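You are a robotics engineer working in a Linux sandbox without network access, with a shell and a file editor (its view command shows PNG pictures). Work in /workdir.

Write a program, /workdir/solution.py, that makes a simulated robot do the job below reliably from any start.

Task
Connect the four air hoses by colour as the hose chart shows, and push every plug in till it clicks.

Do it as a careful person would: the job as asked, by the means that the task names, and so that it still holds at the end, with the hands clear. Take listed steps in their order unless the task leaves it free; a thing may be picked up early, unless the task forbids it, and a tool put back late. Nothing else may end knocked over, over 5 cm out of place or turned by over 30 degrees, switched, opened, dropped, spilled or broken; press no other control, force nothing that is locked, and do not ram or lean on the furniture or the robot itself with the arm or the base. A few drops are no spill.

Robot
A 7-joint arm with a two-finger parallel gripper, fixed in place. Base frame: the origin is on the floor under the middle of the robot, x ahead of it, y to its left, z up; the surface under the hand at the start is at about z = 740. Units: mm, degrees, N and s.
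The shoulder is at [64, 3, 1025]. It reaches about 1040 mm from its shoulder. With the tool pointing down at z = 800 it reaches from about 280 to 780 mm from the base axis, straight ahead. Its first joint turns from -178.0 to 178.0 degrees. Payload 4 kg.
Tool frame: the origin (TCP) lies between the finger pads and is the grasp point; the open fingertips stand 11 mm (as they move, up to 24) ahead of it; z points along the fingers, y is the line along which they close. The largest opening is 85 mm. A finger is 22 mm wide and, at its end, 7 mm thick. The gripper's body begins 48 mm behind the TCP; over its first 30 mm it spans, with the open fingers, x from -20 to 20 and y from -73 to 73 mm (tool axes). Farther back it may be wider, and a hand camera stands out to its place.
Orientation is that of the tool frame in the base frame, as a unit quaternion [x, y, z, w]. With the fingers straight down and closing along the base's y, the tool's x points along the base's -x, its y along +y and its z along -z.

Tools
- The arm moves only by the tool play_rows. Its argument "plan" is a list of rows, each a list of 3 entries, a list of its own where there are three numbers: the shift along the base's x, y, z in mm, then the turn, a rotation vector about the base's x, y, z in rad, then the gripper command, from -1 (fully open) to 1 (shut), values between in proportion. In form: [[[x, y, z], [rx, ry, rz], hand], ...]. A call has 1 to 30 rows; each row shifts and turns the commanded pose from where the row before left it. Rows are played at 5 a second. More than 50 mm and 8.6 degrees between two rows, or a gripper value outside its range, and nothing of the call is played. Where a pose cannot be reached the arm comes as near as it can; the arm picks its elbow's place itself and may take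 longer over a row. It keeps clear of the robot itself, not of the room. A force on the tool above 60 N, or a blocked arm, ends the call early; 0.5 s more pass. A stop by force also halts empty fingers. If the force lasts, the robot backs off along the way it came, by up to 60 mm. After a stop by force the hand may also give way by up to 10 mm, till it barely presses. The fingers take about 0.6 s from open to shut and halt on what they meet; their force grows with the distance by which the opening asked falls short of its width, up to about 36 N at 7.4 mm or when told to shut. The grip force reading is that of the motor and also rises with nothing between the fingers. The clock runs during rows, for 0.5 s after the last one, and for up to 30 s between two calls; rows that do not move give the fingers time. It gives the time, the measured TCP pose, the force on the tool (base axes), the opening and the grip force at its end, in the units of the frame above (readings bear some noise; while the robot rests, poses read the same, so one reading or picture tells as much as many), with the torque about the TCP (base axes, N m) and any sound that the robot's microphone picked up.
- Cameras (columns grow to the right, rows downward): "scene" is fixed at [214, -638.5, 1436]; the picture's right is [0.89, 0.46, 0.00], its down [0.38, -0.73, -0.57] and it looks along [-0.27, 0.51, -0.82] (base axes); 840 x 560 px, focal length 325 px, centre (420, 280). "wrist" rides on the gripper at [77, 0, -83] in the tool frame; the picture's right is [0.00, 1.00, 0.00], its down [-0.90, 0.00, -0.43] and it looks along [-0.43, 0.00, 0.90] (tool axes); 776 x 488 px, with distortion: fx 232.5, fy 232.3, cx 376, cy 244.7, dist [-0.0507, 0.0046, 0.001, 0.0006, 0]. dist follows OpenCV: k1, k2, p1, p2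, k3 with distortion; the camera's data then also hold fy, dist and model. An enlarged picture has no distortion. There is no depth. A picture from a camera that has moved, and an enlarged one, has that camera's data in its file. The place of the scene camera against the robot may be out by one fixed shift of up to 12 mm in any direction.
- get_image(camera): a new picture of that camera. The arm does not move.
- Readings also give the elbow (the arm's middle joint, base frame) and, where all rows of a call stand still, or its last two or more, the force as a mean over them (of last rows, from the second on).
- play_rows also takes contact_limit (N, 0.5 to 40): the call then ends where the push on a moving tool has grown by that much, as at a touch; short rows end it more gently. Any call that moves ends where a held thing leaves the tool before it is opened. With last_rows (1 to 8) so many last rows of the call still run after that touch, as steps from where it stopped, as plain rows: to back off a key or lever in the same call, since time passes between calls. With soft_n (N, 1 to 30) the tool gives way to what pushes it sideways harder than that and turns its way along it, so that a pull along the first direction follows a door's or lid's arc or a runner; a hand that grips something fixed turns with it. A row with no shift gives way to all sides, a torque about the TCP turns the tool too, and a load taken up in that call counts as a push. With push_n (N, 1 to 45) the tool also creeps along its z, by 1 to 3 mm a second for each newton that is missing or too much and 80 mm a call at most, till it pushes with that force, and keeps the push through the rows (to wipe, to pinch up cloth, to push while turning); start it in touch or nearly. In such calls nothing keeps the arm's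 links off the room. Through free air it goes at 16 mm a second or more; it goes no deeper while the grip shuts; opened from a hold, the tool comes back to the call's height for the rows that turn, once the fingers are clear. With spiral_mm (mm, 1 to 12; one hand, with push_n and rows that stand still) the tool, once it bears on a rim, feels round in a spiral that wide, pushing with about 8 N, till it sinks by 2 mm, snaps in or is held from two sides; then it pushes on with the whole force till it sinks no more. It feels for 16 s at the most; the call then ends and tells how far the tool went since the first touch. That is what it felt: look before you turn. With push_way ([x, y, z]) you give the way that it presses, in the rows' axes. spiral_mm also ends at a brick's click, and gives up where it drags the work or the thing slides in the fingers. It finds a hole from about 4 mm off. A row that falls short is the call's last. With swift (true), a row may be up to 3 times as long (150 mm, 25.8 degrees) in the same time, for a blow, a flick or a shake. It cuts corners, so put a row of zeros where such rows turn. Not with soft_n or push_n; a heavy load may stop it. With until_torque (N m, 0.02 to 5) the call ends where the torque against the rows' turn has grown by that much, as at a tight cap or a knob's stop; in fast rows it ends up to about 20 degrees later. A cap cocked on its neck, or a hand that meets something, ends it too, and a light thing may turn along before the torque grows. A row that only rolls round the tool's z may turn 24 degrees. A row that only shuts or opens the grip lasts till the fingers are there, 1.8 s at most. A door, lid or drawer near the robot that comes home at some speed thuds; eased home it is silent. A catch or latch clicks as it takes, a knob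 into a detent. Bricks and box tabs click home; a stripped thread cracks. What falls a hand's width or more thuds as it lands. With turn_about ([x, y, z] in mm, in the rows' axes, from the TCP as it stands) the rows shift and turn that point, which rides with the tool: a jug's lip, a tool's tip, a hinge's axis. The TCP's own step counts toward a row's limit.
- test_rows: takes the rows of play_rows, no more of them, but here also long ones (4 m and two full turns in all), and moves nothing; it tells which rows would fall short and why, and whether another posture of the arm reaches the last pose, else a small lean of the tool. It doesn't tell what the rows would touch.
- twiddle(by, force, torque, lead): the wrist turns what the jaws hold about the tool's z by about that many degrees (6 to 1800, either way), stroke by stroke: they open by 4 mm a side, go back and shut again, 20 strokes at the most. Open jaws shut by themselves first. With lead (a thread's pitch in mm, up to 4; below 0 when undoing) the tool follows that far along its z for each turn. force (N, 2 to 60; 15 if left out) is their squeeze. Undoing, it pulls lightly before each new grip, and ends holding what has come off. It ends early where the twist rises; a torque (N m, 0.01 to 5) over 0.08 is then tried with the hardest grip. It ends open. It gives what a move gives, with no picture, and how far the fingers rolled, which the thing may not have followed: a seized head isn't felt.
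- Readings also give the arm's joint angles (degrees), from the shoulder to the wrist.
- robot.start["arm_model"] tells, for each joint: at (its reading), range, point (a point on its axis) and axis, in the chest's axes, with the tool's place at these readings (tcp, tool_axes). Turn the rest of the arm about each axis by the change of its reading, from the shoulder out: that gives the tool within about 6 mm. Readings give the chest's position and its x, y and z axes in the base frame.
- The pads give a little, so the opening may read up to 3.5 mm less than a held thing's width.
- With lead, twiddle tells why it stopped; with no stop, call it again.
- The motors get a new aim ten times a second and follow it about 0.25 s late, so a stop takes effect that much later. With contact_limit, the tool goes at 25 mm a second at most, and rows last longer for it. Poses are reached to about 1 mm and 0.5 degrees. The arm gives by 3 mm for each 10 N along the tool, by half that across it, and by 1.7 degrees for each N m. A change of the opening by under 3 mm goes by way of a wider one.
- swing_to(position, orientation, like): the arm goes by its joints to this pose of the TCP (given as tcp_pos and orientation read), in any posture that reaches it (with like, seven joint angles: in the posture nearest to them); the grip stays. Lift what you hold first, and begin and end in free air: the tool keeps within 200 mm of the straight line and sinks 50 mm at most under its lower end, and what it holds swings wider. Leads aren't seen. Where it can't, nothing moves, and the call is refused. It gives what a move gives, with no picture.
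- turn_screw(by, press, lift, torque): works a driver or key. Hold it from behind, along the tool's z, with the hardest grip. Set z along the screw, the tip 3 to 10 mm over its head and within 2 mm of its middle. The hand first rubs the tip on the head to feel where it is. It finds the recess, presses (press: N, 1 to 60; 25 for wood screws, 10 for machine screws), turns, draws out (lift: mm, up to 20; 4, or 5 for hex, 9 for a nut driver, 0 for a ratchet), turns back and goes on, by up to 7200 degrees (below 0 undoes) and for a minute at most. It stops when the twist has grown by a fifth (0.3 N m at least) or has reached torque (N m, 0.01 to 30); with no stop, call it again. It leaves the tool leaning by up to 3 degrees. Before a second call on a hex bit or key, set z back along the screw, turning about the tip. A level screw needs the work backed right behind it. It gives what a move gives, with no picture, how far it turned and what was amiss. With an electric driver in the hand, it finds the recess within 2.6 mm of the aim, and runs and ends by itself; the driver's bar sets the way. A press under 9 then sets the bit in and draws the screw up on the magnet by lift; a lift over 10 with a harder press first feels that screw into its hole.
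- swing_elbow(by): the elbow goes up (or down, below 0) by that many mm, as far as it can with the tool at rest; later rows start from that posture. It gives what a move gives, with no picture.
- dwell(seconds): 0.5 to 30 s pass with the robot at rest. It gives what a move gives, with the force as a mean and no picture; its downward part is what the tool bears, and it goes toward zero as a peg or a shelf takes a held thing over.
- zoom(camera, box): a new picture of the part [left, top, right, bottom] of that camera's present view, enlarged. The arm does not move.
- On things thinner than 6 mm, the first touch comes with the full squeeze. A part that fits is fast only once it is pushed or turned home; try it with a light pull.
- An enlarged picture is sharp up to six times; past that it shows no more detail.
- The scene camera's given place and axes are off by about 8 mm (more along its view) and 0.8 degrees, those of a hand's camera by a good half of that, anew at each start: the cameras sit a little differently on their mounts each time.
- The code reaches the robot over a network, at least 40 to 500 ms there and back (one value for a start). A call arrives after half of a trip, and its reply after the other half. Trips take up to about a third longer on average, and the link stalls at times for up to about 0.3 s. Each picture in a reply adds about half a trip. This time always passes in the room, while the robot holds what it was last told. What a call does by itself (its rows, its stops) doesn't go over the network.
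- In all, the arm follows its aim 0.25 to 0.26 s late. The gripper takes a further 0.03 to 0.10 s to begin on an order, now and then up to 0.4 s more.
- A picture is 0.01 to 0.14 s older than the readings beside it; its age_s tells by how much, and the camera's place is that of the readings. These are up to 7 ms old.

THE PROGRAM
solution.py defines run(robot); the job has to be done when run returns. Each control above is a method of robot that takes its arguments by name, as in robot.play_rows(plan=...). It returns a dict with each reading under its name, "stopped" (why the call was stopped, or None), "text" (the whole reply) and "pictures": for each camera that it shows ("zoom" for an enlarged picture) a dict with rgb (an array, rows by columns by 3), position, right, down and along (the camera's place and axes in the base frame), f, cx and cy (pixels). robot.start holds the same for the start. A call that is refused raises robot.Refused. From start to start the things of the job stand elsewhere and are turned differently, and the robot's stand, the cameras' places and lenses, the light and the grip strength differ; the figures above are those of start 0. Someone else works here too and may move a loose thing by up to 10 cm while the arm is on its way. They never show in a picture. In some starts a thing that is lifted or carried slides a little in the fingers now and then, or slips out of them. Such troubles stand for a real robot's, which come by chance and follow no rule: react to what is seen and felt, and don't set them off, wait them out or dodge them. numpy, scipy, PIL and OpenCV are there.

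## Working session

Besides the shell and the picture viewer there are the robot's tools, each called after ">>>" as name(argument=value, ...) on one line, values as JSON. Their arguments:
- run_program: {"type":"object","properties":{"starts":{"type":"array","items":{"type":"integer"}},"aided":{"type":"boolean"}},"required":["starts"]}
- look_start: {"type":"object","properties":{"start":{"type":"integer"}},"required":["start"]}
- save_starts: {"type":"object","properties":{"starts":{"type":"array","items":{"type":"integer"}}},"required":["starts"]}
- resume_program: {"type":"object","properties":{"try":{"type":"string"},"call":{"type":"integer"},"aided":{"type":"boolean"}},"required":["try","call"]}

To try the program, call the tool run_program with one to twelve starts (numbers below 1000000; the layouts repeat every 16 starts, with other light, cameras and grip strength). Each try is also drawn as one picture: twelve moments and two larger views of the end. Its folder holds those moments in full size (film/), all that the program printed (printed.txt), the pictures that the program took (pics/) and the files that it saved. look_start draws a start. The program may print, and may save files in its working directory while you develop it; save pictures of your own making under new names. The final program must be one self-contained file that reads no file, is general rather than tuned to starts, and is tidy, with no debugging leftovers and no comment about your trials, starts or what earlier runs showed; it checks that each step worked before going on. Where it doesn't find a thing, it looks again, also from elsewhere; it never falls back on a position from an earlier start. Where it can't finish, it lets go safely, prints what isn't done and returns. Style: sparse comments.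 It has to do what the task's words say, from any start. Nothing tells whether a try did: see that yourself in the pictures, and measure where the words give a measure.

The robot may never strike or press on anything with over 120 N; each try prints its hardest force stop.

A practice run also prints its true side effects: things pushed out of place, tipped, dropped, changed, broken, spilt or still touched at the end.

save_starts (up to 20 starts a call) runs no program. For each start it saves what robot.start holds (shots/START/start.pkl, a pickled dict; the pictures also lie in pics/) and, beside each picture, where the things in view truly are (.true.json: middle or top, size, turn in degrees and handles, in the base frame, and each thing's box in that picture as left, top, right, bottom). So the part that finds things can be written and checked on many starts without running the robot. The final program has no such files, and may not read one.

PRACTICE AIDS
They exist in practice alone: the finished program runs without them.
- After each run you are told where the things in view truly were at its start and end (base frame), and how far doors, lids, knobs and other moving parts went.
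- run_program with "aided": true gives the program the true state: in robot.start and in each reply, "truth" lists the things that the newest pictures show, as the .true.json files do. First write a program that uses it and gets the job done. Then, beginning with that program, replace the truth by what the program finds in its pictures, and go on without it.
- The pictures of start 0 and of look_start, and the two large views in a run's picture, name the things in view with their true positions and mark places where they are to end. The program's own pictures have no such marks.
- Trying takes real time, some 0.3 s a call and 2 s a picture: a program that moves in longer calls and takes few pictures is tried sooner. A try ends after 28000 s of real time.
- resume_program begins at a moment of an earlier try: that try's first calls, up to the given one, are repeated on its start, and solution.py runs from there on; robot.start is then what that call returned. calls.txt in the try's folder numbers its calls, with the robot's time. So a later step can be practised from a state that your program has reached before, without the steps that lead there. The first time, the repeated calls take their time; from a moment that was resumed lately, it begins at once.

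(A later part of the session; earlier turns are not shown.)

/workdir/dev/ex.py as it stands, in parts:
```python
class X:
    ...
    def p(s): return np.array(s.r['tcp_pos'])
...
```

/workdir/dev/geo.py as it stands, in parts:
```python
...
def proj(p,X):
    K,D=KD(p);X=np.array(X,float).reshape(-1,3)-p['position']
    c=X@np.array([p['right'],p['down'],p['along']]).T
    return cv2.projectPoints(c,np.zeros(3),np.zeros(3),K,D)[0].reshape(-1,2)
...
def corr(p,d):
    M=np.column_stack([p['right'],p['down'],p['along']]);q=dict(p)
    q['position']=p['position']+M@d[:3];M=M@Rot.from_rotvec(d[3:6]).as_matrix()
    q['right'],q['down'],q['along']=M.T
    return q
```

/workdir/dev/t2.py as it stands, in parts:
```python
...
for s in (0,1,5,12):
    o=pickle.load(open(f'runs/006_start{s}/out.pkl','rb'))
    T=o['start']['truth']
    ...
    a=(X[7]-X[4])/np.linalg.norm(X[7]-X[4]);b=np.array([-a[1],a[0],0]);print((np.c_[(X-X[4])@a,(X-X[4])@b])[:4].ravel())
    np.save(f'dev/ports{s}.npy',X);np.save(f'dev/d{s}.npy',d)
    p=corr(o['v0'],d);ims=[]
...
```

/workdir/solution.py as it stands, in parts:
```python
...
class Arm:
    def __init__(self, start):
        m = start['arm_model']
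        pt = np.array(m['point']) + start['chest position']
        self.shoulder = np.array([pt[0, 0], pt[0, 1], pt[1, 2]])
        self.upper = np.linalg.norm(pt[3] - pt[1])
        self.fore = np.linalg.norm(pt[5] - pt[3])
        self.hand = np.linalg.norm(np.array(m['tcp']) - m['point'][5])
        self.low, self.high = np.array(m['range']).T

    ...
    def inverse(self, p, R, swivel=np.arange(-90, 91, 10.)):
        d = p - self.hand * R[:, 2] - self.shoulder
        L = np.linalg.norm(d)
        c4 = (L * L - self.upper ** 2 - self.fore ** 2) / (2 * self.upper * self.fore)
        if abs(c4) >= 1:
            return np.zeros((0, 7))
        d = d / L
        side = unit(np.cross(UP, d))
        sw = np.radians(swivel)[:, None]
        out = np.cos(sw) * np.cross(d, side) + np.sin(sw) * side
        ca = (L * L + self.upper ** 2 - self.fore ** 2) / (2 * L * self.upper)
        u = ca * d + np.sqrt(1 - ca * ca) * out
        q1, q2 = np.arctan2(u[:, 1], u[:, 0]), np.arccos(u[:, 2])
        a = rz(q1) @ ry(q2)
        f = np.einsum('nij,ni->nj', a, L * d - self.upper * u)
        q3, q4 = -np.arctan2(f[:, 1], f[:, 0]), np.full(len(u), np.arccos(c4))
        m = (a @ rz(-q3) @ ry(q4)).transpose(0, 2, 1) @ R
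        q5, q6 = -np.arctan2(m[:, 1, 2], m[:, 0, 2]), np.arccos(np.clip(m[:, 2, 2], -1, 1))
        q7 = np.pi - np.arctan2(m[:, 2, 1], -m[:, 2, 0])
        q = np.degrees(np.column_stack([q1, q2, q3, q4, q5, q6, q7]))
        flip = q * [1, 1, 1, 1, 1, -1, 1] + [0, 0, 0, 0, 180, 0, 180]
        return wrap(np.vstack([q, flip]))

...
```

View /workdir/dev/t.png

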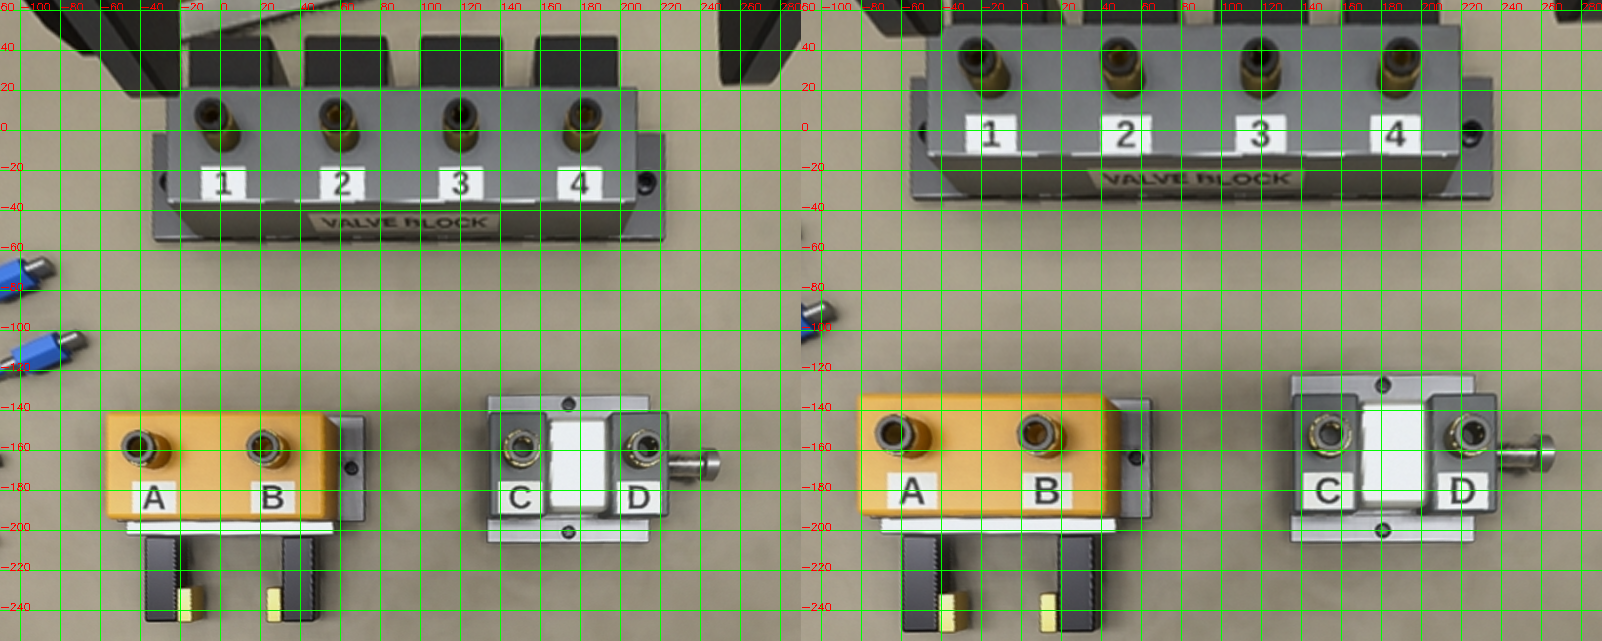

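View /workdir/dev/t2.png

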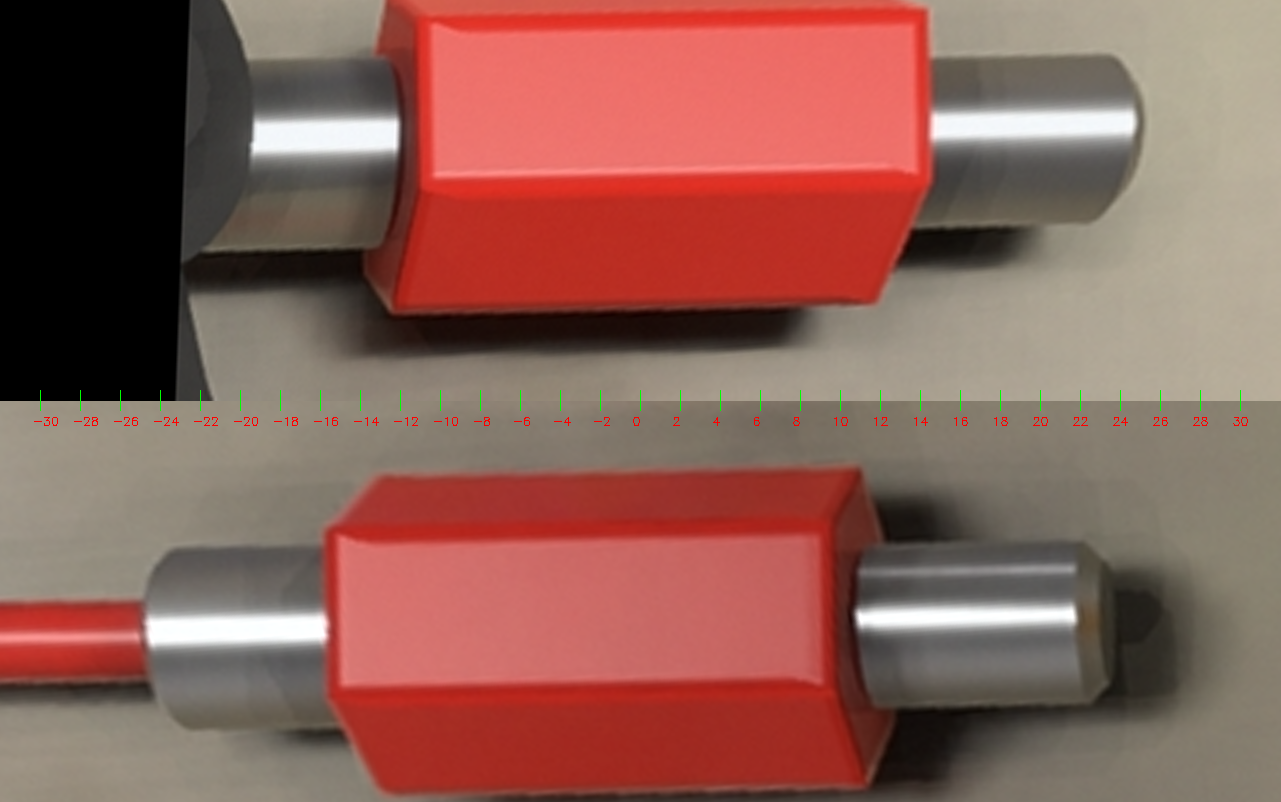

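```bash
cd /workdir; python3 - <<'E'
import sys;sys.path.insert(0,'dev')
from geo import *
ims=[]
for s,k,ch,yaw in ((12,'chart',(689,-636),-137),(5,'over',(733,-226),-104),(12,'v1',(689,-636),-137),(1,'chart',(609,-632),-137)):
    o=pickle.load(open(f'runs/006_start{s}/out.pkl','rb'));p=corr(o[k],np.load(f'dev/d{s}.npy'))
    a=np.radians(yaw);u=np.array([np.cos(a),np.sin(a),0]);v=np.array([-u[1],u[0],0])
    lean=np.radians(28);w=v*np.sin(lean)+np.array([0,0,np.cos(lean)])
    O=np.array([*ch,740.])-v*96.5
    A,B=np.meshgrid(np.arange(-240,240,.8),np.arange(320,-20,-.8))
    uv=proj(p,(O+A[...,None]*u+B[...,None]*w).reshape(-1,3)).reshape(*A.shape,2).astype(np.float32)
    im=cv2.remap(p['rgb'][:,:,::-1],uv[...,0],uv[...,1],cv2.INTER_CUBIC)
    for x in range(-210,211,30):cv2.line(im,(int((x+240)/.8),0),(int((x+240)/.8),425),(0,200,0),1);cv2.putText(im,str(x),(int((x+240)/.8),10),0,.35,(0,0,255))
    for y in range(0,301,30):cv2.line(im,(0,int((320-y)/.8)),(600,int((320-y)/.8)),(0,200,0),1);cv2.putText(im,str(y),(0,int((320-y)/.8)),0,.35,(0,0,255))
    ims.append(im)
    X=np.load(f'dev/ports{s}.npy');fu=(X[7]-X[4])/180;fv=np.array([-fu[1],fu[0],0])
    print([( (O+e*u-X[4])@fu,(O+e*u-X[4])@fv) for e in (-210,210)])
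cv2.imwrite('dev/t.png',np.vstack([np.hstack(ims[:2]),np.hstack(ims[2:])]))
E
```

```text
[(np.float64(-81.13480913387959), np.float64(103.49541570620299)), (np.float64(338.59682097611574), np.float64(88.37958272536734))]
[(np.float64(-30.929662016325015), np.float64(145.92240014192)), (np.float64(376.4428297788599), np.float64(43.681098222028425))]
[(np.float64(-81.13480913387959), np.float64(103.49541570620299)), (np.float64(338.59682097611574), np.float64(88.37958272536734))]
[(np.float64(-226.1135159844317), np.float64(95.20927703783876)), (np.float64(193.55146544420936), np.float64(78.5827501366404))]
```

View /workdir/dev/t.png

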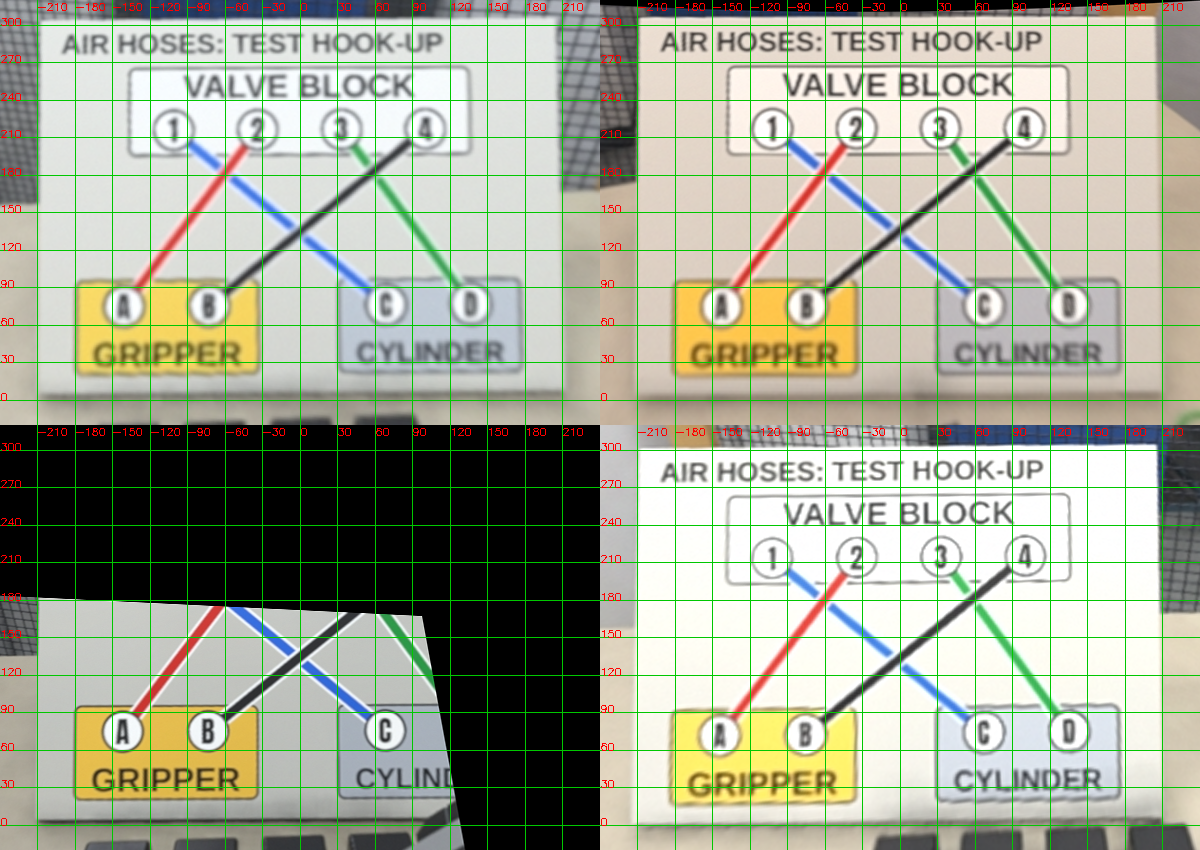

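```bash
cd /workdir; mkdir -p src; cat > src/a_core.py <<'E'
"""Connect four air hoses as the hose chart shows and click every plug home."""
import itertools
from collections import namedtuple

import cv2
import numpy as np
from PIL import Image, ImageDraw, ImageFont
from scipy import ndimage
from scipy.optimize import least_squares, linear_sum_assignment
from scipy.spatial import cKDTree
from scipy.spatial.transform import Rotation as Rot

UP = np.array([0., 0., 1.])
COLOURS = ("red", "green", "blue", "black")
VALVE, GRIPPER, CYLINDER = "1234", "AB", "CD"

# Sizes of the parts in mm. A plug's place is the middle of its hexagon.
TABLE_GUESS = 740.
PORT_HEIGHT, BLOCK_HEIGHT, PORT_PITCH, LABEL_OFFSET = 57., 42.5, 60., 25.
HEX_FLAT, HEX_CORNER, HEX_HALF = 7., 8.08, 12.
NOSE_RADIUS, NOSE_END, FERRULE_RADIUS, FERRULE_END = 4., 24., 4.5, -22.
CHART_WIDTH, CHART_HEIGHT, CHART_LEAN = 420., 305., np.radians(29)
CHART_CIRCLES = np.array([[x, 214.] for x in (-102, -34, 34, 102)]
                         + [[x, 74.] for x in (-142, -74, 68, 136)])
# Boxes round the middle of a block's ports: left, right, front, back, height.
BLOCK_BOXES = {
    VALVE: [(-119, 119, -36, 22, 43), (-112, 112, 20, 52, 40), (-146, 146, -35, 28, 5)],
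    GRIPPER: [(-55, 55, -41, 20, 43), (-42, 42, -88, -40, 34), (-71, 71, -35, 27, 5)],
    CYLINDER: [(-47, 47, -34, 20, 43), (46, 77, -12, 8, 32), (-47, 47, -46, 38, 5)],
}
FINGER_TIP, FINGER_HALF = 24., 11.
CAMERA = np.array([77., 0., -83.])
CAMERA_AIM = np.array([-0.32, 0., 0.947])

Pose = namedtuple("Pose", "p R")
Plug = namedtuple("Plug", "centre axis roll score", defaults=(0., 0.))


class Trouble(Exception):
    """A step did not work out."""


def unit(v):
    v = np.asarray(v, float)
    return v / np.maximum(np.linalg.norm(v, axis=-1, keepdims=True), 1e-9)


def dist(a, b):
    return np.linalg.norm(np.subtract(a, b), axis=-1)


def flat(v):
    return np.asarray(v, float) * [1, 1, 0]


def heading(deg):
    a = np.radians(deg)
    return np.stack([np.cos(a), np.sin(a), np.zeros_like(a)], -1)


def bearing(v):
    return np.degrees(np.arctan2(v[..., 1], v[..., 0]))


def wrap(deg):
    return (deg + 180) % 360 - 180


def angle_between(a, b):
    return np.degrees(np.arccos(np.clip(np.sum(unit(a) * unit(b), -1), -1, 1)))


def ramp(x, low, high):
    return np.clip((x - low) / (high - low), 0, 1)


def frame(z, x):
    z = unit(z)
    x = unit(x - z * (z @ x))
    return np.column_stack([x, np.cross(z, x), z])


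def turn(axis, deg):
    return Rot.from_rotvec(unit(axis) * np.radians(deg)).as_matrix()


def plane_turn(angle, i, j):
    m = np.zeros(np.shape(angle) + (3, 3))
    m[..., 3 - i - j, 3 - i - j] = 1
    m[..., i, i] = m[..., j, j] = np.cos(angle)
    m[..., j, i], m[..., i, j] = np.sin(angle), -np.sin(angle)
    return m


def rz(angle):
    return plane_turn(angle, 0, 1)


def ry(angle):
    return plane_turn(angle, 2, 0)


def rotation_between(Ra, Rb):
    return Rot.from_matrix(Rb @ Ra.T).as_rotvec()


def between(a, b, step=35., degrees=10.):
    """Poses on the straight way from a (left out) to b."""
    w = rotation_between(a.R, b.R)
    n = int(max(dist(a.p, b.p) / step, np.degrees(np.linalg.norm(w)) / degrees)) + 1
    return [Pose(a.p + (b.p - a.p) * t, Rot.from_rotvec(w * t).as_matrix() @ a.R)
            for t in np.arange(1, n + 1) / n]


def shifted(pose, by):
    return Pose(pose.p + by, pose.R)


def sample(image, uv):
    uv = np.clip(uv, -1e4, 1e4).astype(np.float32)
    return cv2.remap(image, uv[..., 0], uv[..., 1], cv2.INTER_LINEAR)


def grid(origin, right, up, half_w, half_h, step):
    """Points of a plane, laid out as a picture."""
    a = np.arange(-half_w, half_w + step / 2, step)[None, :, None]
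    b = np.arange(half_h, -half_h - step / 2, -step)[:, None, None]
    return origin + a * right + b * up


class View:
    """A picture with its camera; `mount` corrects how the camera sits on the hand."""

    def __init__(self, picture, hand=None, mount=np.zeros(6)):
        self.picture, self.hand, self.rgb = picture, hand, picture["rgb"]
        axes = np.column_stack([picture[k] for k in ("right", "down", "along")])
        self.pos = picture["position"] + axes @ mount[:3]
        self.axes = axes @ Rot.from_rotvec(mount[3:]).as_matrix()
        self.f = np.array([picture["f"], picture.get("fy", picture["f"])])
        self.centre = np.array([picture["cx"], picture["cy"]])
        self.dist = picture.get("dist")

    def remounted(self, mount):
        return View(self.picture, self.hand, mount)

    def depth(self, points):
        return (points - self.pos) @ self.axes[:, 2]

    def scale(self, points):
        return self.f[0] / np.maximum(self.depth(points), 1)

    def project(self, points):
        c = (points - self.pos) @ self.axes
        xy = c[..., :2] / np.maximum(c[..., 2:], 1e-3)
        if self.dist is not None:
            k1, k2, p1, p2, k3 = self.dist
            x, y = xy[..., 0], xy[..., 1]
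            r = np.minimum(x * x + y * y, 9)
            k = 1 + r * (k1 + r * (k2 + r * k3))
            xy = np.stack([x * k + 2 * p1 * x * y + p2 * (r + 2 * x * x),
                           y * k + 2 * p2 * x * y + p1 * (r + 2 * y * y)], -1)
        return xy * self.f + self.centre

    def cut(self, points):
        return sample(self.rgb, self.project(points))

    def unhidden(self, *spheres):
        """Mask of the pixels that neither the hand nor the given spheres cover."""
        mask = np.ones(self.rgb.shape[:2], np.uint8)
        for balls in (self.hand,) + spheres:
            if balls is None:
                continue
            c = (balls[:, :3] - self.pos) @ self.axes
            keep = (c[:, 2] > balls[:, 3]) & (c[:, 2] > 0.4 * np.linalg.norm(c, axis=1))
            balls = balls[keep]
            for uv, r in zip(self.project(balls[:, :3]), self.scale(balls[:, :3]) * balls[:, 3]):
                cv2.circle(mask, (int(uv[0]), int(uv[1])), int(1.15 * r + 1), 0, -1)
        return mask

    def sees(self, points, *spheres):
        return sample(self.unhidden(*spheres), self.project(points)) > 0


class Arm:
    """The arm as shoulder, elbow and wrist; exact enough to choose postures."""

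    SWIVELS = np.arange(-90, 91, 10.)

    def __init__(self, start):
        model = start["arm_model"]
        points = np.array(model["point"]) + start["chest position"]
        self.shoulder = np.array([points[0, 0], points[0, 1], points[1, 2]])
        self.upper, self.fore = dist(points[3], points[1]), dist(points[5], points[3])
        self.hand = dist(model["tcp"], model["point"][5])
        self.low, self.high = np.array(model["range"]).T
        self.low[3] = 16

    def forward(self, q):
        q = np.radians(q)
        a = rz(q[..., 0]) @ ry(q[..., 1])
        b = a @ rz(-q[..., 2]) @ ry(q[..., 3])
        c = b @ rz(-q[..., 4]) @ ry(q[..., 5]) @ rz(np.pi - q[..., 6])
        elbow = self.shoulder + self.upper * a[..., 2]
        wrist = elbow + self.fore * b[..., 2]
        return Pose(wrist + self.hand * c[..., 2], c), elbow, wrist

    def inverse(self, pose):
        """Postures that reach the pose, and how awkward each is."""
        d = pose.p - self.hand * pose.R[:, 2] - self.shoulder
        span = np.linalg.norm(d)
        bend = (span ** 2 - self.upper ** 2 - self.fore ** 2) / (2 * self.upper * self.fore)
        if abs(bend) >= 1:
            return np.zeros((0, 7)), np.zeros(0)
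        d = d / span
        side = unit(np.cross(UP, d))
        swivel = np.radians(self.SWIVELS)[:, None]
        out = np.cos(swivel) * np.cross(d, side) + np.sin(swivel) * side
        c = (span ** 2 + self.upper ** 2 - self.fore ** 2) / (2 * span * self.upper)
        u = c * d + np.sqrt(1 - c * c) * out
        q1, q2 = np.arctan2(u[:, 1], u[:, 0]), np.arccos(u[:, 2])
        a = rz(q1) @ ry(q2)
        f = np.einsum("nij,ni->nj", a, span * d - self.upper * u)
        q3, q4 = -np.arctan2(f[:, 1], f[:, 0]), np.full(len(u), np.arccos(bend))
        m = (a @ rz(-q3) @ ry(q4)).transpose(0, 2, 1) @ pose.R
        q5, q6 = -np.arctan2(m[:, 1, 2], m[:, 0, 2]), np.arccos(np.clip(m[:, 2, 2], -1, 1))
        q7 = np.pi - np.arctan2(m[:, 2, 1], -m[:, 2, 0])
        q = np.degrees(np.column_stack([q1, q2, q3, q4, q5, q6, q7]))
        q = wrap(np.vstack([q, q * [1, 1, 1, 1, 1, -1, 1] + [0, 0, 0, 0, 180, 0, 180]]))
        slack = np.minimum(q - self.low, self.high - q).min(1)
        cost = ((np.tile(self.SWIVELS, 2) / 55) ** 2 + 2 * ramp(slack, 22, 5)
                + 2 * ramp(abs(q[:, 5]), 25, 5) + 2 * ramp(abs(q[:, 2]), 90, 130))
        return q[slack > 5], cost[slack > 5]

    def links(self, q):
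        _, elbow, wrist = self.forward(q)
        parts = [self.shoulder + (elbow - self.shoulder) * t for t in (0.7, 1)]
        parts += [elbow + (wrist - elbow) * t for t in (0.25, 0.5, 0.75)]
        centres = np.stack(parts, -2)
        return np.concatenate([centres, np.full(centres.shape[:-1] + (1,), 58.)], -1)


N_TIPS = 24


def hand_model(width):
    """Spheres (x, y, z, radius) in the tool frame; the first N_TIPS are the pads."""
    y = width / 2
    balls = [(x, s * (y + 3.5), z, 3.5)
             for s in (-1, 1) for x in (-7.5, 0, 7.5) for z in (20.5, 12, 3, -7)]
    for s in (-1, 1):
        balls += [(0, s * (y + 8), 6, 8), (0, s * (y + 10), -6, 10), (0, s * (y + 8), -24, 18),
                  (0, s * (y + 24), -24, 14), (0, s * (0.55 * y + 40), -44, 16),
                  (0, s * (0.25 * y + 51), -66, 16), (0, s * 24, -46, 19), (0, s * 26, -78, 22),
                  (-42, s * 12, -95, 15), (-42, s * 12, -112, 15),
                  (81, s * 9, -96, 19), (61, s * 30, -153, 19)]
    balls += [(0, 0, -66, 21), (52, 0, -113, 9), (61, 0, -153, 19), (0, 0, -122, 40),
              (0, 0, -165, 41), (0, 0, -210, 41), (0, 0, -255, 46), (0, 0, -310, 54)]
    return np.array(balls, float)


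def plug_model(centre, axis):
    return np.array([[*(centre + s * axis), r]
                     for s, r in ((20, 4.5), (7, 8.3), (0, 8.3), (-7, 8.3), (-18, 5))])


def placed(balls, pose):
    centres = np.einsum("...ij,nj->...ni", pose.R, balls[:, :3]) + pose.p[..., None, :]
    return np.concatenate([centres, np.broadcast_to(balls[:, 3:], centres.shape[:-1] + (1,))], -1)


def stacked(poses):
    return Pose(np.array([q.p for q in poses]), np.array([q.R for q in poses]))


class World:
    """What is known of the bench, for keeping clear of it."""

    def __init__(self, shoulder):
        self.shoulder, self.table = shoulder, TABLE_GUESS
        self.ports, self.seated, self.boxes = {}, {}, []
        self.chart = self.middle = self.right = self.back = self.hoses = None

    def set_ports(self, ports, back):
        self.ports = ports
        self.middle = np.mean(list(ports.values()), 0)
        self.table = self.middle[2] - PORT_HEIGHT
        self.back, self.right = back, np.cross(back, UP)
        self.boxes = []
        for names, boxes in BLOCK_BOXES.items():
            row = np.array([ports[n] for n in names])
            right = unit(flat(row[-1] - row[0]))
            axes = frame(UP, right * np.sign(right @ self.right))
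            foot = row.mean(0) - PORT_HEIGHT * UP
            for x0, x1, y0, y1, h in boxes:
                self.boxes.append((foot + axes @ [(x0 + x1) / 2, (y0 + y1) / 2, h / 2], axes,
                                   np.array([x1 - x0, y1 - y0, h]) / 2))

    def chart_boxes(self):
        if self.chart is None:
            return []
        foot, right, up = self.chart
        axes, back = frame(up, right), np.cross(UP, right)
        return [(foot + up * CHART_HEIGHT / 2, axes, np.array([CHART_WIDTH / 2 + 8, 9, CHART_HEIGHT / 2 + 8])),
                (foot + back * 115 + UP * 30, frame(UP, right), np.array([CHART_WIDTH / 2 + 8, 85, 30]))]

    def gap(self, balls, table=True, skip=None):
        """Distance of each sphere from the hard things, but for the port `skip`."""
        p = balls[..., :3]
        d = p[..., 2] - self.table if table else np.full(p.shape[:-1], 1e3)
        for centre, axes, half in self.boxes + self.chart_boxes():
            e = abs((p - centre) @ axes) - half
            d = np.minimum(d, np.linalg.norm(np.maximum(e, 0), axis=-1) + np.minimum(e.max(-1), 0))
        posts = [(self.shoulder + 60 * UP, 70.)]
        posts += [(top + UP * (40 if name in self.seated else 0), 9.5)
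                  for name, top in self.ports.items() if name != skip]
        for top, radius in posts:
            out = np.hypot(p[..., 0] - top[0], p[..., 1] - top[1]) - radius
            over = p[..., 2] - top[2]
            d = np.minimum(d, np.hypot(np.maximum(out, 0), np.maximum(over, 0)))
        return d - balls[..., 3]

    def hose_gap(self, balls):
        if self.hoses is None:
            return np.full(balls.shape[:-1], 1e3)
        return np.minimum(self.hoses.query(balls[..., :3], distance_upper_bound=120)[0], 120) - balls[..., 3]

    def set_hoses(self, points):
        self.hoses = cKDTree(points) if len(points) else None
E
cat > src/b_move.py <<'E'


class Mover:
    """Moves the arm, works the fingers and takes pictures."""

    def __init__(self, robot):
        self.robot, self.state = robot, robot.start
        self.arm = Arm(robot.start)
        self.world = World(self.arm.shoulder)
        self.opening = robot.start["width"]
        self.mount = np.zeros(6)
        self.sounds = []
        self.lens = robot.start["pictures"]["wrist"]

    @property
    def pose(self):
        return Pose(np.array(self.state["tcp_pos"]), Rot.from_quat(self.state["orientation"]).as_matrix())

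    @property
    def joints(self):
        return np.array(self.state["joint angles"])

    @property
    def width(self):
        return self.state["width"]

    def call(self, control, **arguments):
        try:
            reply = getattr(self.robot, control)(**arguments)
        except self.robot.Refused as refusal:
            raise Trouble(f"{control} was refused: {refusal}") from None
        if "heard" in reply:
            self.sounds.append(str(reply["heard"]))
        if "tcp_pos" in reply:
            self.state = reply
        trace(control, arguments, reply)  # dbg
        return reply

    def row(self, shift=(0, 0, 0), rotation=(0, 0, 0)):
        return [[float(v) for v in shift], [float(v) for v in rotation],
                float(np.clip(1 - 2 * self.opening / 85, -1, 1))]

    def grip(self, opening):
        self.opening = opening
        self.call("play_rows", plan=[self.row()] * 2)

    def glide(self, poses, limit=None, step=40.):
        """Go straight from pose to pose; false if something stopped the arm."""
        rows, last = [], self.pose
        for goal in poses:
            for pose in between(last, goal, step, 7.):
                rows.append(self.row(pose.p - last.p, rotation_between(last.R, pose.R)))
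                last = pose
        options = {} if limit is None else {"contact_limit": limit}
        for i in range(0, len(rows), 30):
            reply = self.call("play_rows", plan=rows[i:i + 30], **options)
            if reply["stopped"] or "out of reach" in reply["text"]:
                return False
        return True

    def trim(self, pose, tolerance=0.5, limit=None):
        for _ in range(4):
            error = np.linalg.norm(rotation_between(self.pose.R, pose.R))
            if dist(self.pose.p, pose.p) < tolerance and error < 0.012:
                break
            if not self.glide([pose], limit):
                return False
        return True

    def swing(self, pose, q):
        reply = self.call("swing_to", position=[float(v) for v in pose.p], like=[float(v) for v in q],
                          orientation=[float(v) for v in Rot.from_matrix(pose.R).as_quat()])
        if reply["stopped"]:
            raise Trouble(f"the arm was stopped: {reply['stopped']}")

    def postures(self, pose):
        q, cost = self.arm.inverse(pose)
        if len(q):
            links = self.arm.links(q)
            keep = self.world.gap(links).min(1) > 15
            keep &= (links[:, 1, :3] - self.arm.shoulder) @ unit(flat(pose.p - self.arm.shoulder)) > -60
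            q, cost = q[keep], cost[keep]
        return q, cost

    def track(self, poses, start, pull=1.):
        """The cheapest smooth run of postures along the poses, with its cost; None if there is none."""
        layers, total = [], None
        for pose in poses:
            q, cost = self.postures(pose)
            if not len(q):
                return None
            if total is None:
                total, parent = cost + pull * abs(q - start).max(1) / 60, None
            else:
                change = q[:, None] - layers[-1][0]
                steps = total + (change ** 2).sum(2) / 1500 + 1e4 * (abs(change).max(2) > 38)
                total, parent = steps.min(1) + cost * 4 / len(poses), steps.argmin(1)
            layers.append((q, parent))
            if total.min() >= 1e4:
                return None
        i, run = total.argmin(), []
        for q, parent in reversed(layers):
            run.append(q[i])
            i = None if parent is None else parent[i]
        return run[::-1], total.min()

    def follow(self, poses, run, limit):
        """Glide along tracked poses, putting the elbow back where it strays from the plan."""
        for i in range(0, len(poses), 4):
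            j = min(i + 4, len(poses))
            if not self.glide(poses[i:j], limit):
                return False
            if j < len(poses) and abs(self.joints - run[j - 1]).max() > 25:
                if self.swing_margin(self.joints, run[j - 1], hoses=False) > 0:
                    self.swing(poses[j - 1], run[j - 1])
        return True

    def swing_margin(self, a, b, hoses=True):
        """How much room is to spare when the joints go evenly from a to b."""
        q = np.linspace(a, b, int(abs(b - a).max() / 3) + 2)
        pose = self.arm.forward(q)[0]
        hand = placed(hand_model(self.width), pose)
        balls = np.concatenate([hand, self.arm.links(q)], 1)
        room = self.world.gap(balls).min(1)
        if hoses:
            room = np.minimum(room, self.world.hose_gap(balls).min(1) + 8)
        if self.world.chart is None:
            room = np.minimum(room, (hand[..., 2] - hand[..., 3]).min(1) - self.world.table - 245)
        moved = np.minimum(dist(pose.p, pose.p[0]), dist(pose.p, pose.p[-1]))
        need = np.minimum(min(room[0], room[-1]) - 4 + 0.15 * moved, 28)
        return (room - need).min()

    def route(self, goal, q):
        """Postures by way of which the arm gets to q through free air."""
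        def raised(pose, near, height):
            if height == 0:
                return [near]
            for inward in (0, 70, 140):
                pull = unit(flat(self.arm.shoulder - pose.p))
                options, cost = self.postures(shifted(pose, UP * height + pull * inward))
                if len(options):
                    return [near, options[(abs(options - near).max(1) / 25 + cost).argmin()]]
            return None

        best, heights = None, (0, 70, 150, 260)
        for h0, h1 in sorted(itertools.product(heights, heights), key=sum):
            out, back = raised(self.pose, self.joints, h0), raised(goal, q, h1)
            if out is None or back is None:
                continue
            way = out + back[::-1]
            legs = list(zip(way, way[1:]))
            margin = min(self.swing_margin(a, b) for a, b in legs)
            if margin > 0:
                return way
            if min(self.swing_margin(a, b, hoses=False) for a, b in legs) > 0:
                if best is None or margin > best[0]:
                    best = margin, way
        if best is None:
            raise Trouble("no free way for the arm")
        return best[1]

    def travel(self, goal, q):
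        way = self.route(goal, q)
        stops = []
        for a, b in zip(way, way[1:]):
            stops += list(np.linspace(a, b, int(abs(b - a).max() / 75) + 2)[1:])
        for stop in stops[:-1]:
            self.swing(self.arm.forward(stop)[0], stop)
        self.swing(goal, q)

    def go_to_any(self, choices):
        """Travel to the handiest of the (pose, cost) choices that has room."""
        ranked = []
        for pose, extra in choices:
            q, cost = self.postures(pose)
            if not len(q):
                continue
            hand = placed(hand_model(self.width), pose)
            if self.world.gap(hand).min() < 35 or self.world.hose_gap(hand).min() < 25:
                continue
            cost = cost + extra + abs(q - self.joints).max(1) / 45
            ranked.append((cost.min(), pose, q[cost.argmin()]))
        for _, pose, q in sorted(ranked, key=lambda r: r[0])[:8]:
            try:
                return self.travel(pose, q)
            except Trouble as trouble:
                note("travel:", trouble)  # dbg
                continue
        raise Trouble("no free place to look from")

    def look_at(self, target, distances, way=-UP, facing=None, floor=0.):
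        """Put the camera where it sees the target along `way`, the fingers above `floor`."""
        choices = []
        for k, distance in enumerate(distances):
            for lean, side in [(0, 0)] + [(12, s) for s in range(0, 360, 90)]:
                sight = turn(heading(side), lean) @ unit(way)
                for yaw in range(0, 360, 20):
                    R = frame(sight, heading(yaw)) @ frame(CAMERA_AIM, np.array([1., 0, 0])).T
                    pose = Pose(target - sight * distance - R @ CAMERA, R)
                    wrong = 0 if facing is None else abs(wrap(yaw - facing)) / 12
                    if pose.p[2] >= floor and wrong < 4:
                        choices.append((pose, 1.5 * k + lean / 10 + wrong))
        self.go_to_any(choices)

    def view(self, reply):
        picture = next(iter(reply["pictures"].values()))
        return View(picture, placed(hand_model(self.width), self.pose), self.mount)

    def picture(self):
        return self.view(self.call("get_image", camera="wrist"))

    def zoom(self, points, margin):
        """An enlarged picture of the points with `margin` mm round them."""
        start = Pose(np.array(self.robot.start["tcp_pos"]),
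                     Rot.from_quat(self.robot.start["orientation"]).as_matrix())
        points = np.atleast_2d(points)
        then = (points - self.pose.p) @ self.pose.R @ start.R.T + start.p
        lens = View(self.lens, None, self.mount)
        uv, pad = lens.project(then), margin * lens.scale(then)[:, None]
        size = np.array(lens.rgb.shape[1::-1])
        low, high = np.clip((uv - pad).min(0), 0, size), np.clip((uv + pad).max(0), 0, size)
        half = size / 2 * np.clip(((high - low) / size).max(), 1 / 6.5, 1)
        middle = np.clip((low + high) / 2, half, size - half)
        box = [int(v) for v in np.r_[middle - half, middle + half]]
        return self.view(self.call("zoom", camera="wrist", box=box))
E
cat > src/c_survey.py <<'E'


def edge_tensor(rgb, sigma):
    f = cv2.GaussianBlur(np.log(rgb.astype(np.float32) + 12), (0, 0), sigma)
    gx, gy = cv2.Sobel(f, -1, 1, 0) / 8, cv2.Sobel(f, -1, 0, 1) / 8
    return np.dstack([(gx * gx - gy * gy).mean(2), (2 * gx * gy).mean(2), (gx * gx + gy * gy).mean(2)])


def ring_map(rgb, step, radii=(4.4, 7.7), blur=0.6, spread=0.5, faint=0.02):
    """How well the edges round each pixel follow circles of these radii (mm)."""
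    t = edge_tensor(rgb, blur / step)
    strength = t[..., 2] + (faint * step) ** 2
    reach = int((max(radii) + 3 * spread) / step)
    x, y = np.meshgrid(*[np.arange(-reach, reach + 1) * step] * 2)
    w = sum(np.exp(-0.5 * ((np.hypot(x, y) - r) / spread) ** 2) / r for r in radii)
    w, a = w / w.sum(), 2 * np.arctan2(y, x)
    return (cv2.filter2D(t[..., 0] / strength, -1, (w * np.cos(a)).astype(np.float32))
            + cv2.filter2D(t[..., 1] / strength, -1, (w * np.sin(a)).astype(np.float32)))


def peaks(score, size, least):
    rows, cols = np.nonzero((score == ndimage.maximum_filter(score, size)) & (score > least))
    order = np.argsort(-score[rows, cols])
    return rows[order], cols[order]


def yellowness(rgb):
    r, g, b = np.moveaxis(rgb.astype(np.float32) + 8, -1, 0)
    return ramp((g - b) / g, 0.28, 0.42) * (g > 0.55 * r) * (r > 0.95 * g) * (r > 110)


def colourness(rgb, colour, dark=80.):
    """From 0 to 1, how much each pixel has the colour; `dark` is the brightest black."""
    r, g, b = np.moveaxis(rgb.astype(np.float32) + 8, -1, 0)
    if colour == "black":
        top = np.maximum(np.maximum(r, g), b)
        tint = (top - np.minimum(np.minimum(r, g), b)) / (top + 20)
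        return ramp(top, 1.25 * dark, 0.85 * dark) * ramp(tint, 0.35, 0.22)
    excess = {"red": lambda: (r - np.maximum(g, b) - 1.5 * np.maximum(g - b, 0)) / r,
              "green": lambda: (g - np.maximum(r, b)) / g + 0.06,
              "blue": lambda: (b - np.maximum(r, g)) / b - 0.02}[colour]()
    return ramp(excess, 0.14, 0.28)


def glyph(mask):
    """The ink of a label, cropped and brought to one size."""
    rows, cols = np.nonzero(mask > 0.5)
    if len(rows) < 8:
        return np.zeros(24 * 24)
    crop = mask[rows.min():rows.max() + 1, cols.min():cols.max() + 1].astype(np.float32)
    crop = cv2.GaussianBlur(cv2.resize(crop, (24, 24), interpolation=cv2.INTER_AREA), (0, 0), 1.2)
    return unit((crop - crop.mean()).ravel())


def read_labels(patches, letters):
    """Give each patch one of the letters; also returns the mean likeness."""
    font, models, seen = ImageFont.load_default(60), [], []
    for letter in letters:
        sheet = Image.new("L", (90, 90))
        ImageDraw.Draw(sheet).text((20, 8), letter, 255, font, stroke_width=2)
        models.append(glyph(np.array(sheet) / 255))
    for patch in patches:
        grey = patch.astype(np.float32).mean(2)
        ink = ramp(grey, np.percentile(grey, 75), np.percentile(grey, 3) - 1)
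        parts, _ = ndimage.label(ink > 0.45)
        h, w = parts.shape
        core = np.bincount(parts[h // 4:-h // 4, w // 4:-w // 4].ravel(), minlength=2)
        seen.append(glyph(ink * ndimage.binary_dilation(parts == 1 + core[1:].argmax(), iterations=2)))
    likeness = np.array(seen) @ np.array(models).T
    rows, cols = linear_sum_assignment(-likeness)
    return [letters[c] for c in cols], likeness[rows, cols].mean()


def yellow_spots(view, shoulder):
    """Places that may be the yellow gripper block, the nearest first."""
    points = grid(flat(shoulder) + UP * (TABLE_GUESS + 35), heading(0), heading(90), 1000, 1000, 4.)
    mask = (yellowness(view.cut(points)) > 0.5) & view.sees(points)
    parts, count = ndimage.label(ndimage.binary_opening(ndimage.binary_closing(mask), iterations=2))
    spots = []
    for k in range(1, count + 1):
        blob = points[parts == k]
        if 1200 < 16 * len(blob) < 22000 and np.ptp(blob, axis=0).max() < 230:
            spots.append(blob.mean(0))
    spots = [s for s in spots if dist(flat(s), flat(shoulder)) > 250]
    return sorted(spots, key=lambda s: dist(s, shoulder))


def find_ports(view, near):
    """The eight ports by name and the way in which their labels stand, or None."""
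    points = grid(flat(near) + UP * (TABLE_GUESS + PORT_HEIGHT), heading(0), heading(90), 340, 340, 0.6)
    rgb = view.cut(points)
    score = ring_map(rgb, 0.6) * view.sees(points)
    rows, cols = peaks(score, 15, 0.42)
    rings, worth = points[rows[:40], cols[:40]], score[rows[:40], cols[:40]]

    def label_patch(ring, back):
        middle = ring - back * LABEL_OFFSET - UP * (PORT_HEIGHT - BLOCK_HEIGHT)
        return view.cut(grid(middle, np.cross(back, UP), back, 9.5, 9, 0.3))

    def yellow(ring):
        return yellowness(view.cut(ring - 14 * UP + 17 * heading(np.arange(0, 360, 20.))[None])).mean()

    quads, pairs = [], []
    for i, j in itertools.combinations(range(len(rings)), 2):
        span = dist(rings[i], rings[j])
        if abs(span - PORT_PITCH) < 4:
            pairs.append([i, j])
        if abs(span - 3 * PORT_PITCH) < 10:
            gaps = [dist(rings, rings[i] + (rings[j] - rings[i]) * t) for t in (0, 1 / 3, 2 / 3, 1)]
            if max(g.min() for g in gaps) < 3.5:
                quads.append([g.argmin() for g in gaps])
    if not quads:
        return None
    quad = max(quads, key=lambda q: worth[q].sum())
    along = unit(rings[quad[-1]] - rings[quad[0]])
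    readings = []
    for back in (np.cross(UP, along), np.cross(along, UP)):
        names, likeness = read_labels([label_patch(rings[i], back) for i in quad], VALVE)
        readings.append((likeness, names, back))
    likeness, names, back = max(readings, key=lambda r: r[0])
    note("valve labels", names, [round(float(r[0]), 2) for r in readings], worth[quad].round(2))  # dbg
    if likeness < 0.45:
        return None
    ports = dict(zip(names, rings[quad]))
    pairs = [p for p in pairs if abs((rings[p[0]] - rings[quad[0]]) @ back) > 70
             and abs(unit(rings[p[1]] - rings[p[0]]) @ along) > 0.8]
    for letters in (GRIPPER, CYLINDER):
        options = []
        for pair in pairs:
            if (yellow(rings[pair[0]]) + yellow(rings[pair[1]]) > 0.5) == (letters == GRIPPER):
                way = np.cross(UP, unit(rings[pair[1]] - rings[pair[0]]))
                way *= np.sign(way @ back)
                names, likeness = read_labels([label_patch(rings[i], way) for i in pair], letters)
                if likeness > 0.45:
                    options.append((likeness + worth[pair].mean(), names, pair))
        if not options:
            return None
        _, names, pair = max(options, key=lambda o: o[0])
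        note("labels", names, [round(float(o[0]), 2) for o in options], worth[pair].round(2))  # dbg
        ports.update(zip(names, rings[pair]))
    return ports, back


def chart_frame(foot, yaw):
    back = heading(yaw)
    return foot, np.cross(back, UP), back * np.sin(CHART_LEAN) + UP * np.cos(CHART_LEAN)


def chart_points(chart, xy):
    foot, right, up = (np.asarray(v)[..., None, :] for v in chart)
    return foot + xy[:, :1] * right + xy[:, 1:] * up


def find_chart(view, world):
    """The chart's foot and axes, found by its eight circles, or None."""
    foot = np.mean([world.ports[n] for n in VALVE], 0) - UP * PORT_HEIGHT + world.back * 100
    yaw = bearing(world.back)
    for spread, reach in ((1.6, (260, 130, 36)), (0.9, (14, 24, 5)), (0.7, (4, 6, 1.5))):
        origin, right, up = chart_frame(foot, yaw)
        points = grid(origin + up * 150, right, up, 460, 230, 1.)
        score = ring_map(view.cut(points), 1., (16.,), 1.0, spread) * view.sees(points)
        score = cv2.GaussianBlur(cv2.dilate(score, np.ones((3, 3))), (0, 0), spread)
        counts = (105, 27, 25) if spread > 1 else (15, 13, 11)
        u, v, w = (a.ravel() for a in np.meshgrid(*[np.linspace(-r, r, n) for r, n in zip(reach, counts)]))
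        feet = foot + u[:, None] * right + v[:, None] * heading(yaw)
        rays = chart_points(chart_frame(feet, yaw + w), CHART_CIRCLES) - view.pos
        normal = np.cross(right, up)
        hits = view.pos - points[0, 0] + rays * (((origin - view.pos) @ normal) / (rays @ normal))[..., None]
        uv = np.stack([hits @ right, -hits @ up], -1)
        worth = np.concatenate([sample(score, part) for part in np.array_split(uv, 8)])
        best = worth.mean(1).argmax()
        foot, yaw = feet[best], yaw + w[best]
    note("chart", foot, yaw, worth[best].round(2))  # dbg
    return chart_frame(foot, yaw) if worth[best].min() > 0.3 else None


def read_chart(view, chart):
    """For each colour the valve port and the other port that its line joins, or None."""
    _, right, up = chart
    circles = chart_points(chart, CHART_CIRCLES)
    patches = [view.cut(grid(c, right, up, 10.5, 12.5, 0.4)) for c in circles]
    upper, sure_upper = read_labels(patches[:4], VALVE)
    lower, sure_lower = read_labels(patches[4:], GRIPPER + CYLINDER)
    paper = np.median(view.cut(grid(circles.mean(0), right, up, 150, 40, 5.)).max(2))
    share = np.zeros((4, 4, 4))
    for i, j in itertools.product(range(4), range(4)):
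        line = view.cut(np.linspace(circles[i], circles[4 + j], 50)[None, 7:-7])
        share[:, i, j] = [colourness(line, colour, 0.5 * paper).mean() for colour in COLOURS]
    ends = [np.unravel_index(s.argmax(), s.shape) for s in share]
    note("chart read", upper, lower, round(sure_upper, 2), round(sure_lower, 2), np.sort(share.reshape(4, -1))[:, -2:].round(2).tolist())  # dbg
    if (min(sure_upper, sure_lower) < 0.45 or share.max((1, 2)).min() < 0.55
            or any(len(set(side)) < 4 for side in zip(*ends))):
        return None
    return {colour: (upper[i], lower[j]) for colour, (i, j) in zip(COLOURS, ends)}


def centre_ring(view, guess, reach):
    """The pixel at which the port near `guess` shows, or None."""
    points = grid(guess, heading(0), heading(90), reach + 10, reach + 10, 0.2)
    if unit(view.pos - guess)[2] < 0.72 or not view.sees(guess + 11 * heading(np.arange(0, 360, 45.))[None]).all():
        return None
    score = ring_map(view.cut(points), 0.2, blur=0.35, spread=0.45, faint=0.05)[50:-50, 50:-50]
    if score.max() < 0.42:
        return None
    top = score >= 0.96 * score.max()
    return view.project(points[50:-50, 50:-50][top].mean(0))


def calibrate(views, ports):
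    """Fit the camera's mount and the ports' places to views from several sides."""
    names = sorted(ports)
    neighbours = [(names.index(a), names.index(b)) for a, b in
                  itertools.combinations(names, 2) if abs(dist(ports[a], ports[b]) - PORT_PITCH) < 6]
    x = np.r_[np.zeros(6), np.ravel([ports[n] for n in names])]

    def misfit(x):
        places = x[6:].reshape(-1, 3)
        mounted = [v.remounted(x[:6]) for v in views]
        shown = [v.project(places) for v in mounted]
        return np.concatenate([(shown[i][j] - uv) / mounted[i].scale(places[j]) for i, j, uv in seen] + [
            x[:3] / 60, x[3:6] / 0.1, 2 * (places[:, 2] - places[:, 2].mean()),
            [3 * (dist(places[a], places[b]) - PORT_PITCH) for a, b in neighbours]])

    for reach in (20, 7, 3, 2):
        seen = []
        for i, view in enumerate(views):
            for j, place in enumerate(x[6:].reshape(-1, 3)):
                uv = centre_ring(view.remounted(x[:6]), place, reach)
                if uv is not None:
                    seen.append((i, j, uv))
        fit = least_squares(misfit, x, loss="cauchy" if reach < 10 else "soft_l1",
                            f_scale=reach / 10, x_scale="jac", max_nfev=60)
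        x = fit.x
    errors = np.linalg.norm(fit.fun[:2 * len(seen)].reshape(-1, 2), axis=1)
    counts = np.bincount([j for (_, j, _), e in zip(seen, errors) if e < 0.8], minlength=len(names))
    doubt = np.sqrt(np.diag(np.linalg.pinv(fit.jac.T @ fit.jac)))[:3].max()
    note("calibration", x[:3], np.degrees(x[3:6]), "z", x[8], "err", np.percentile(errors, [50, 90, 100]), counts, doubt)  # dbg
    good = counts.min() >= 2 and np.median(errors) < 0.45 and doubt < 6
    return x[:6], dict(zip(names, x[6:].reshape(-1, 3))), good


def find_bench(mover):
    """Look round from above till all ports are found."""
    world, shoulder = mover.world, mover.arm.shoulder
    high = TABLE_GUESS + 300
    if mover.pose.p[2] < high:
        mover.glide([shifted(mover.pose, UP * (high - mover.pose.p[2]))])
    ahead = bearing(mover.pose.p - shoulder)
    for swing in (0, 35, -35, 70, -70, 110, -110):
        out = heading(ahead + swing)
        R = frame(out * 0.55 - UP * 0.83, out)
        try:
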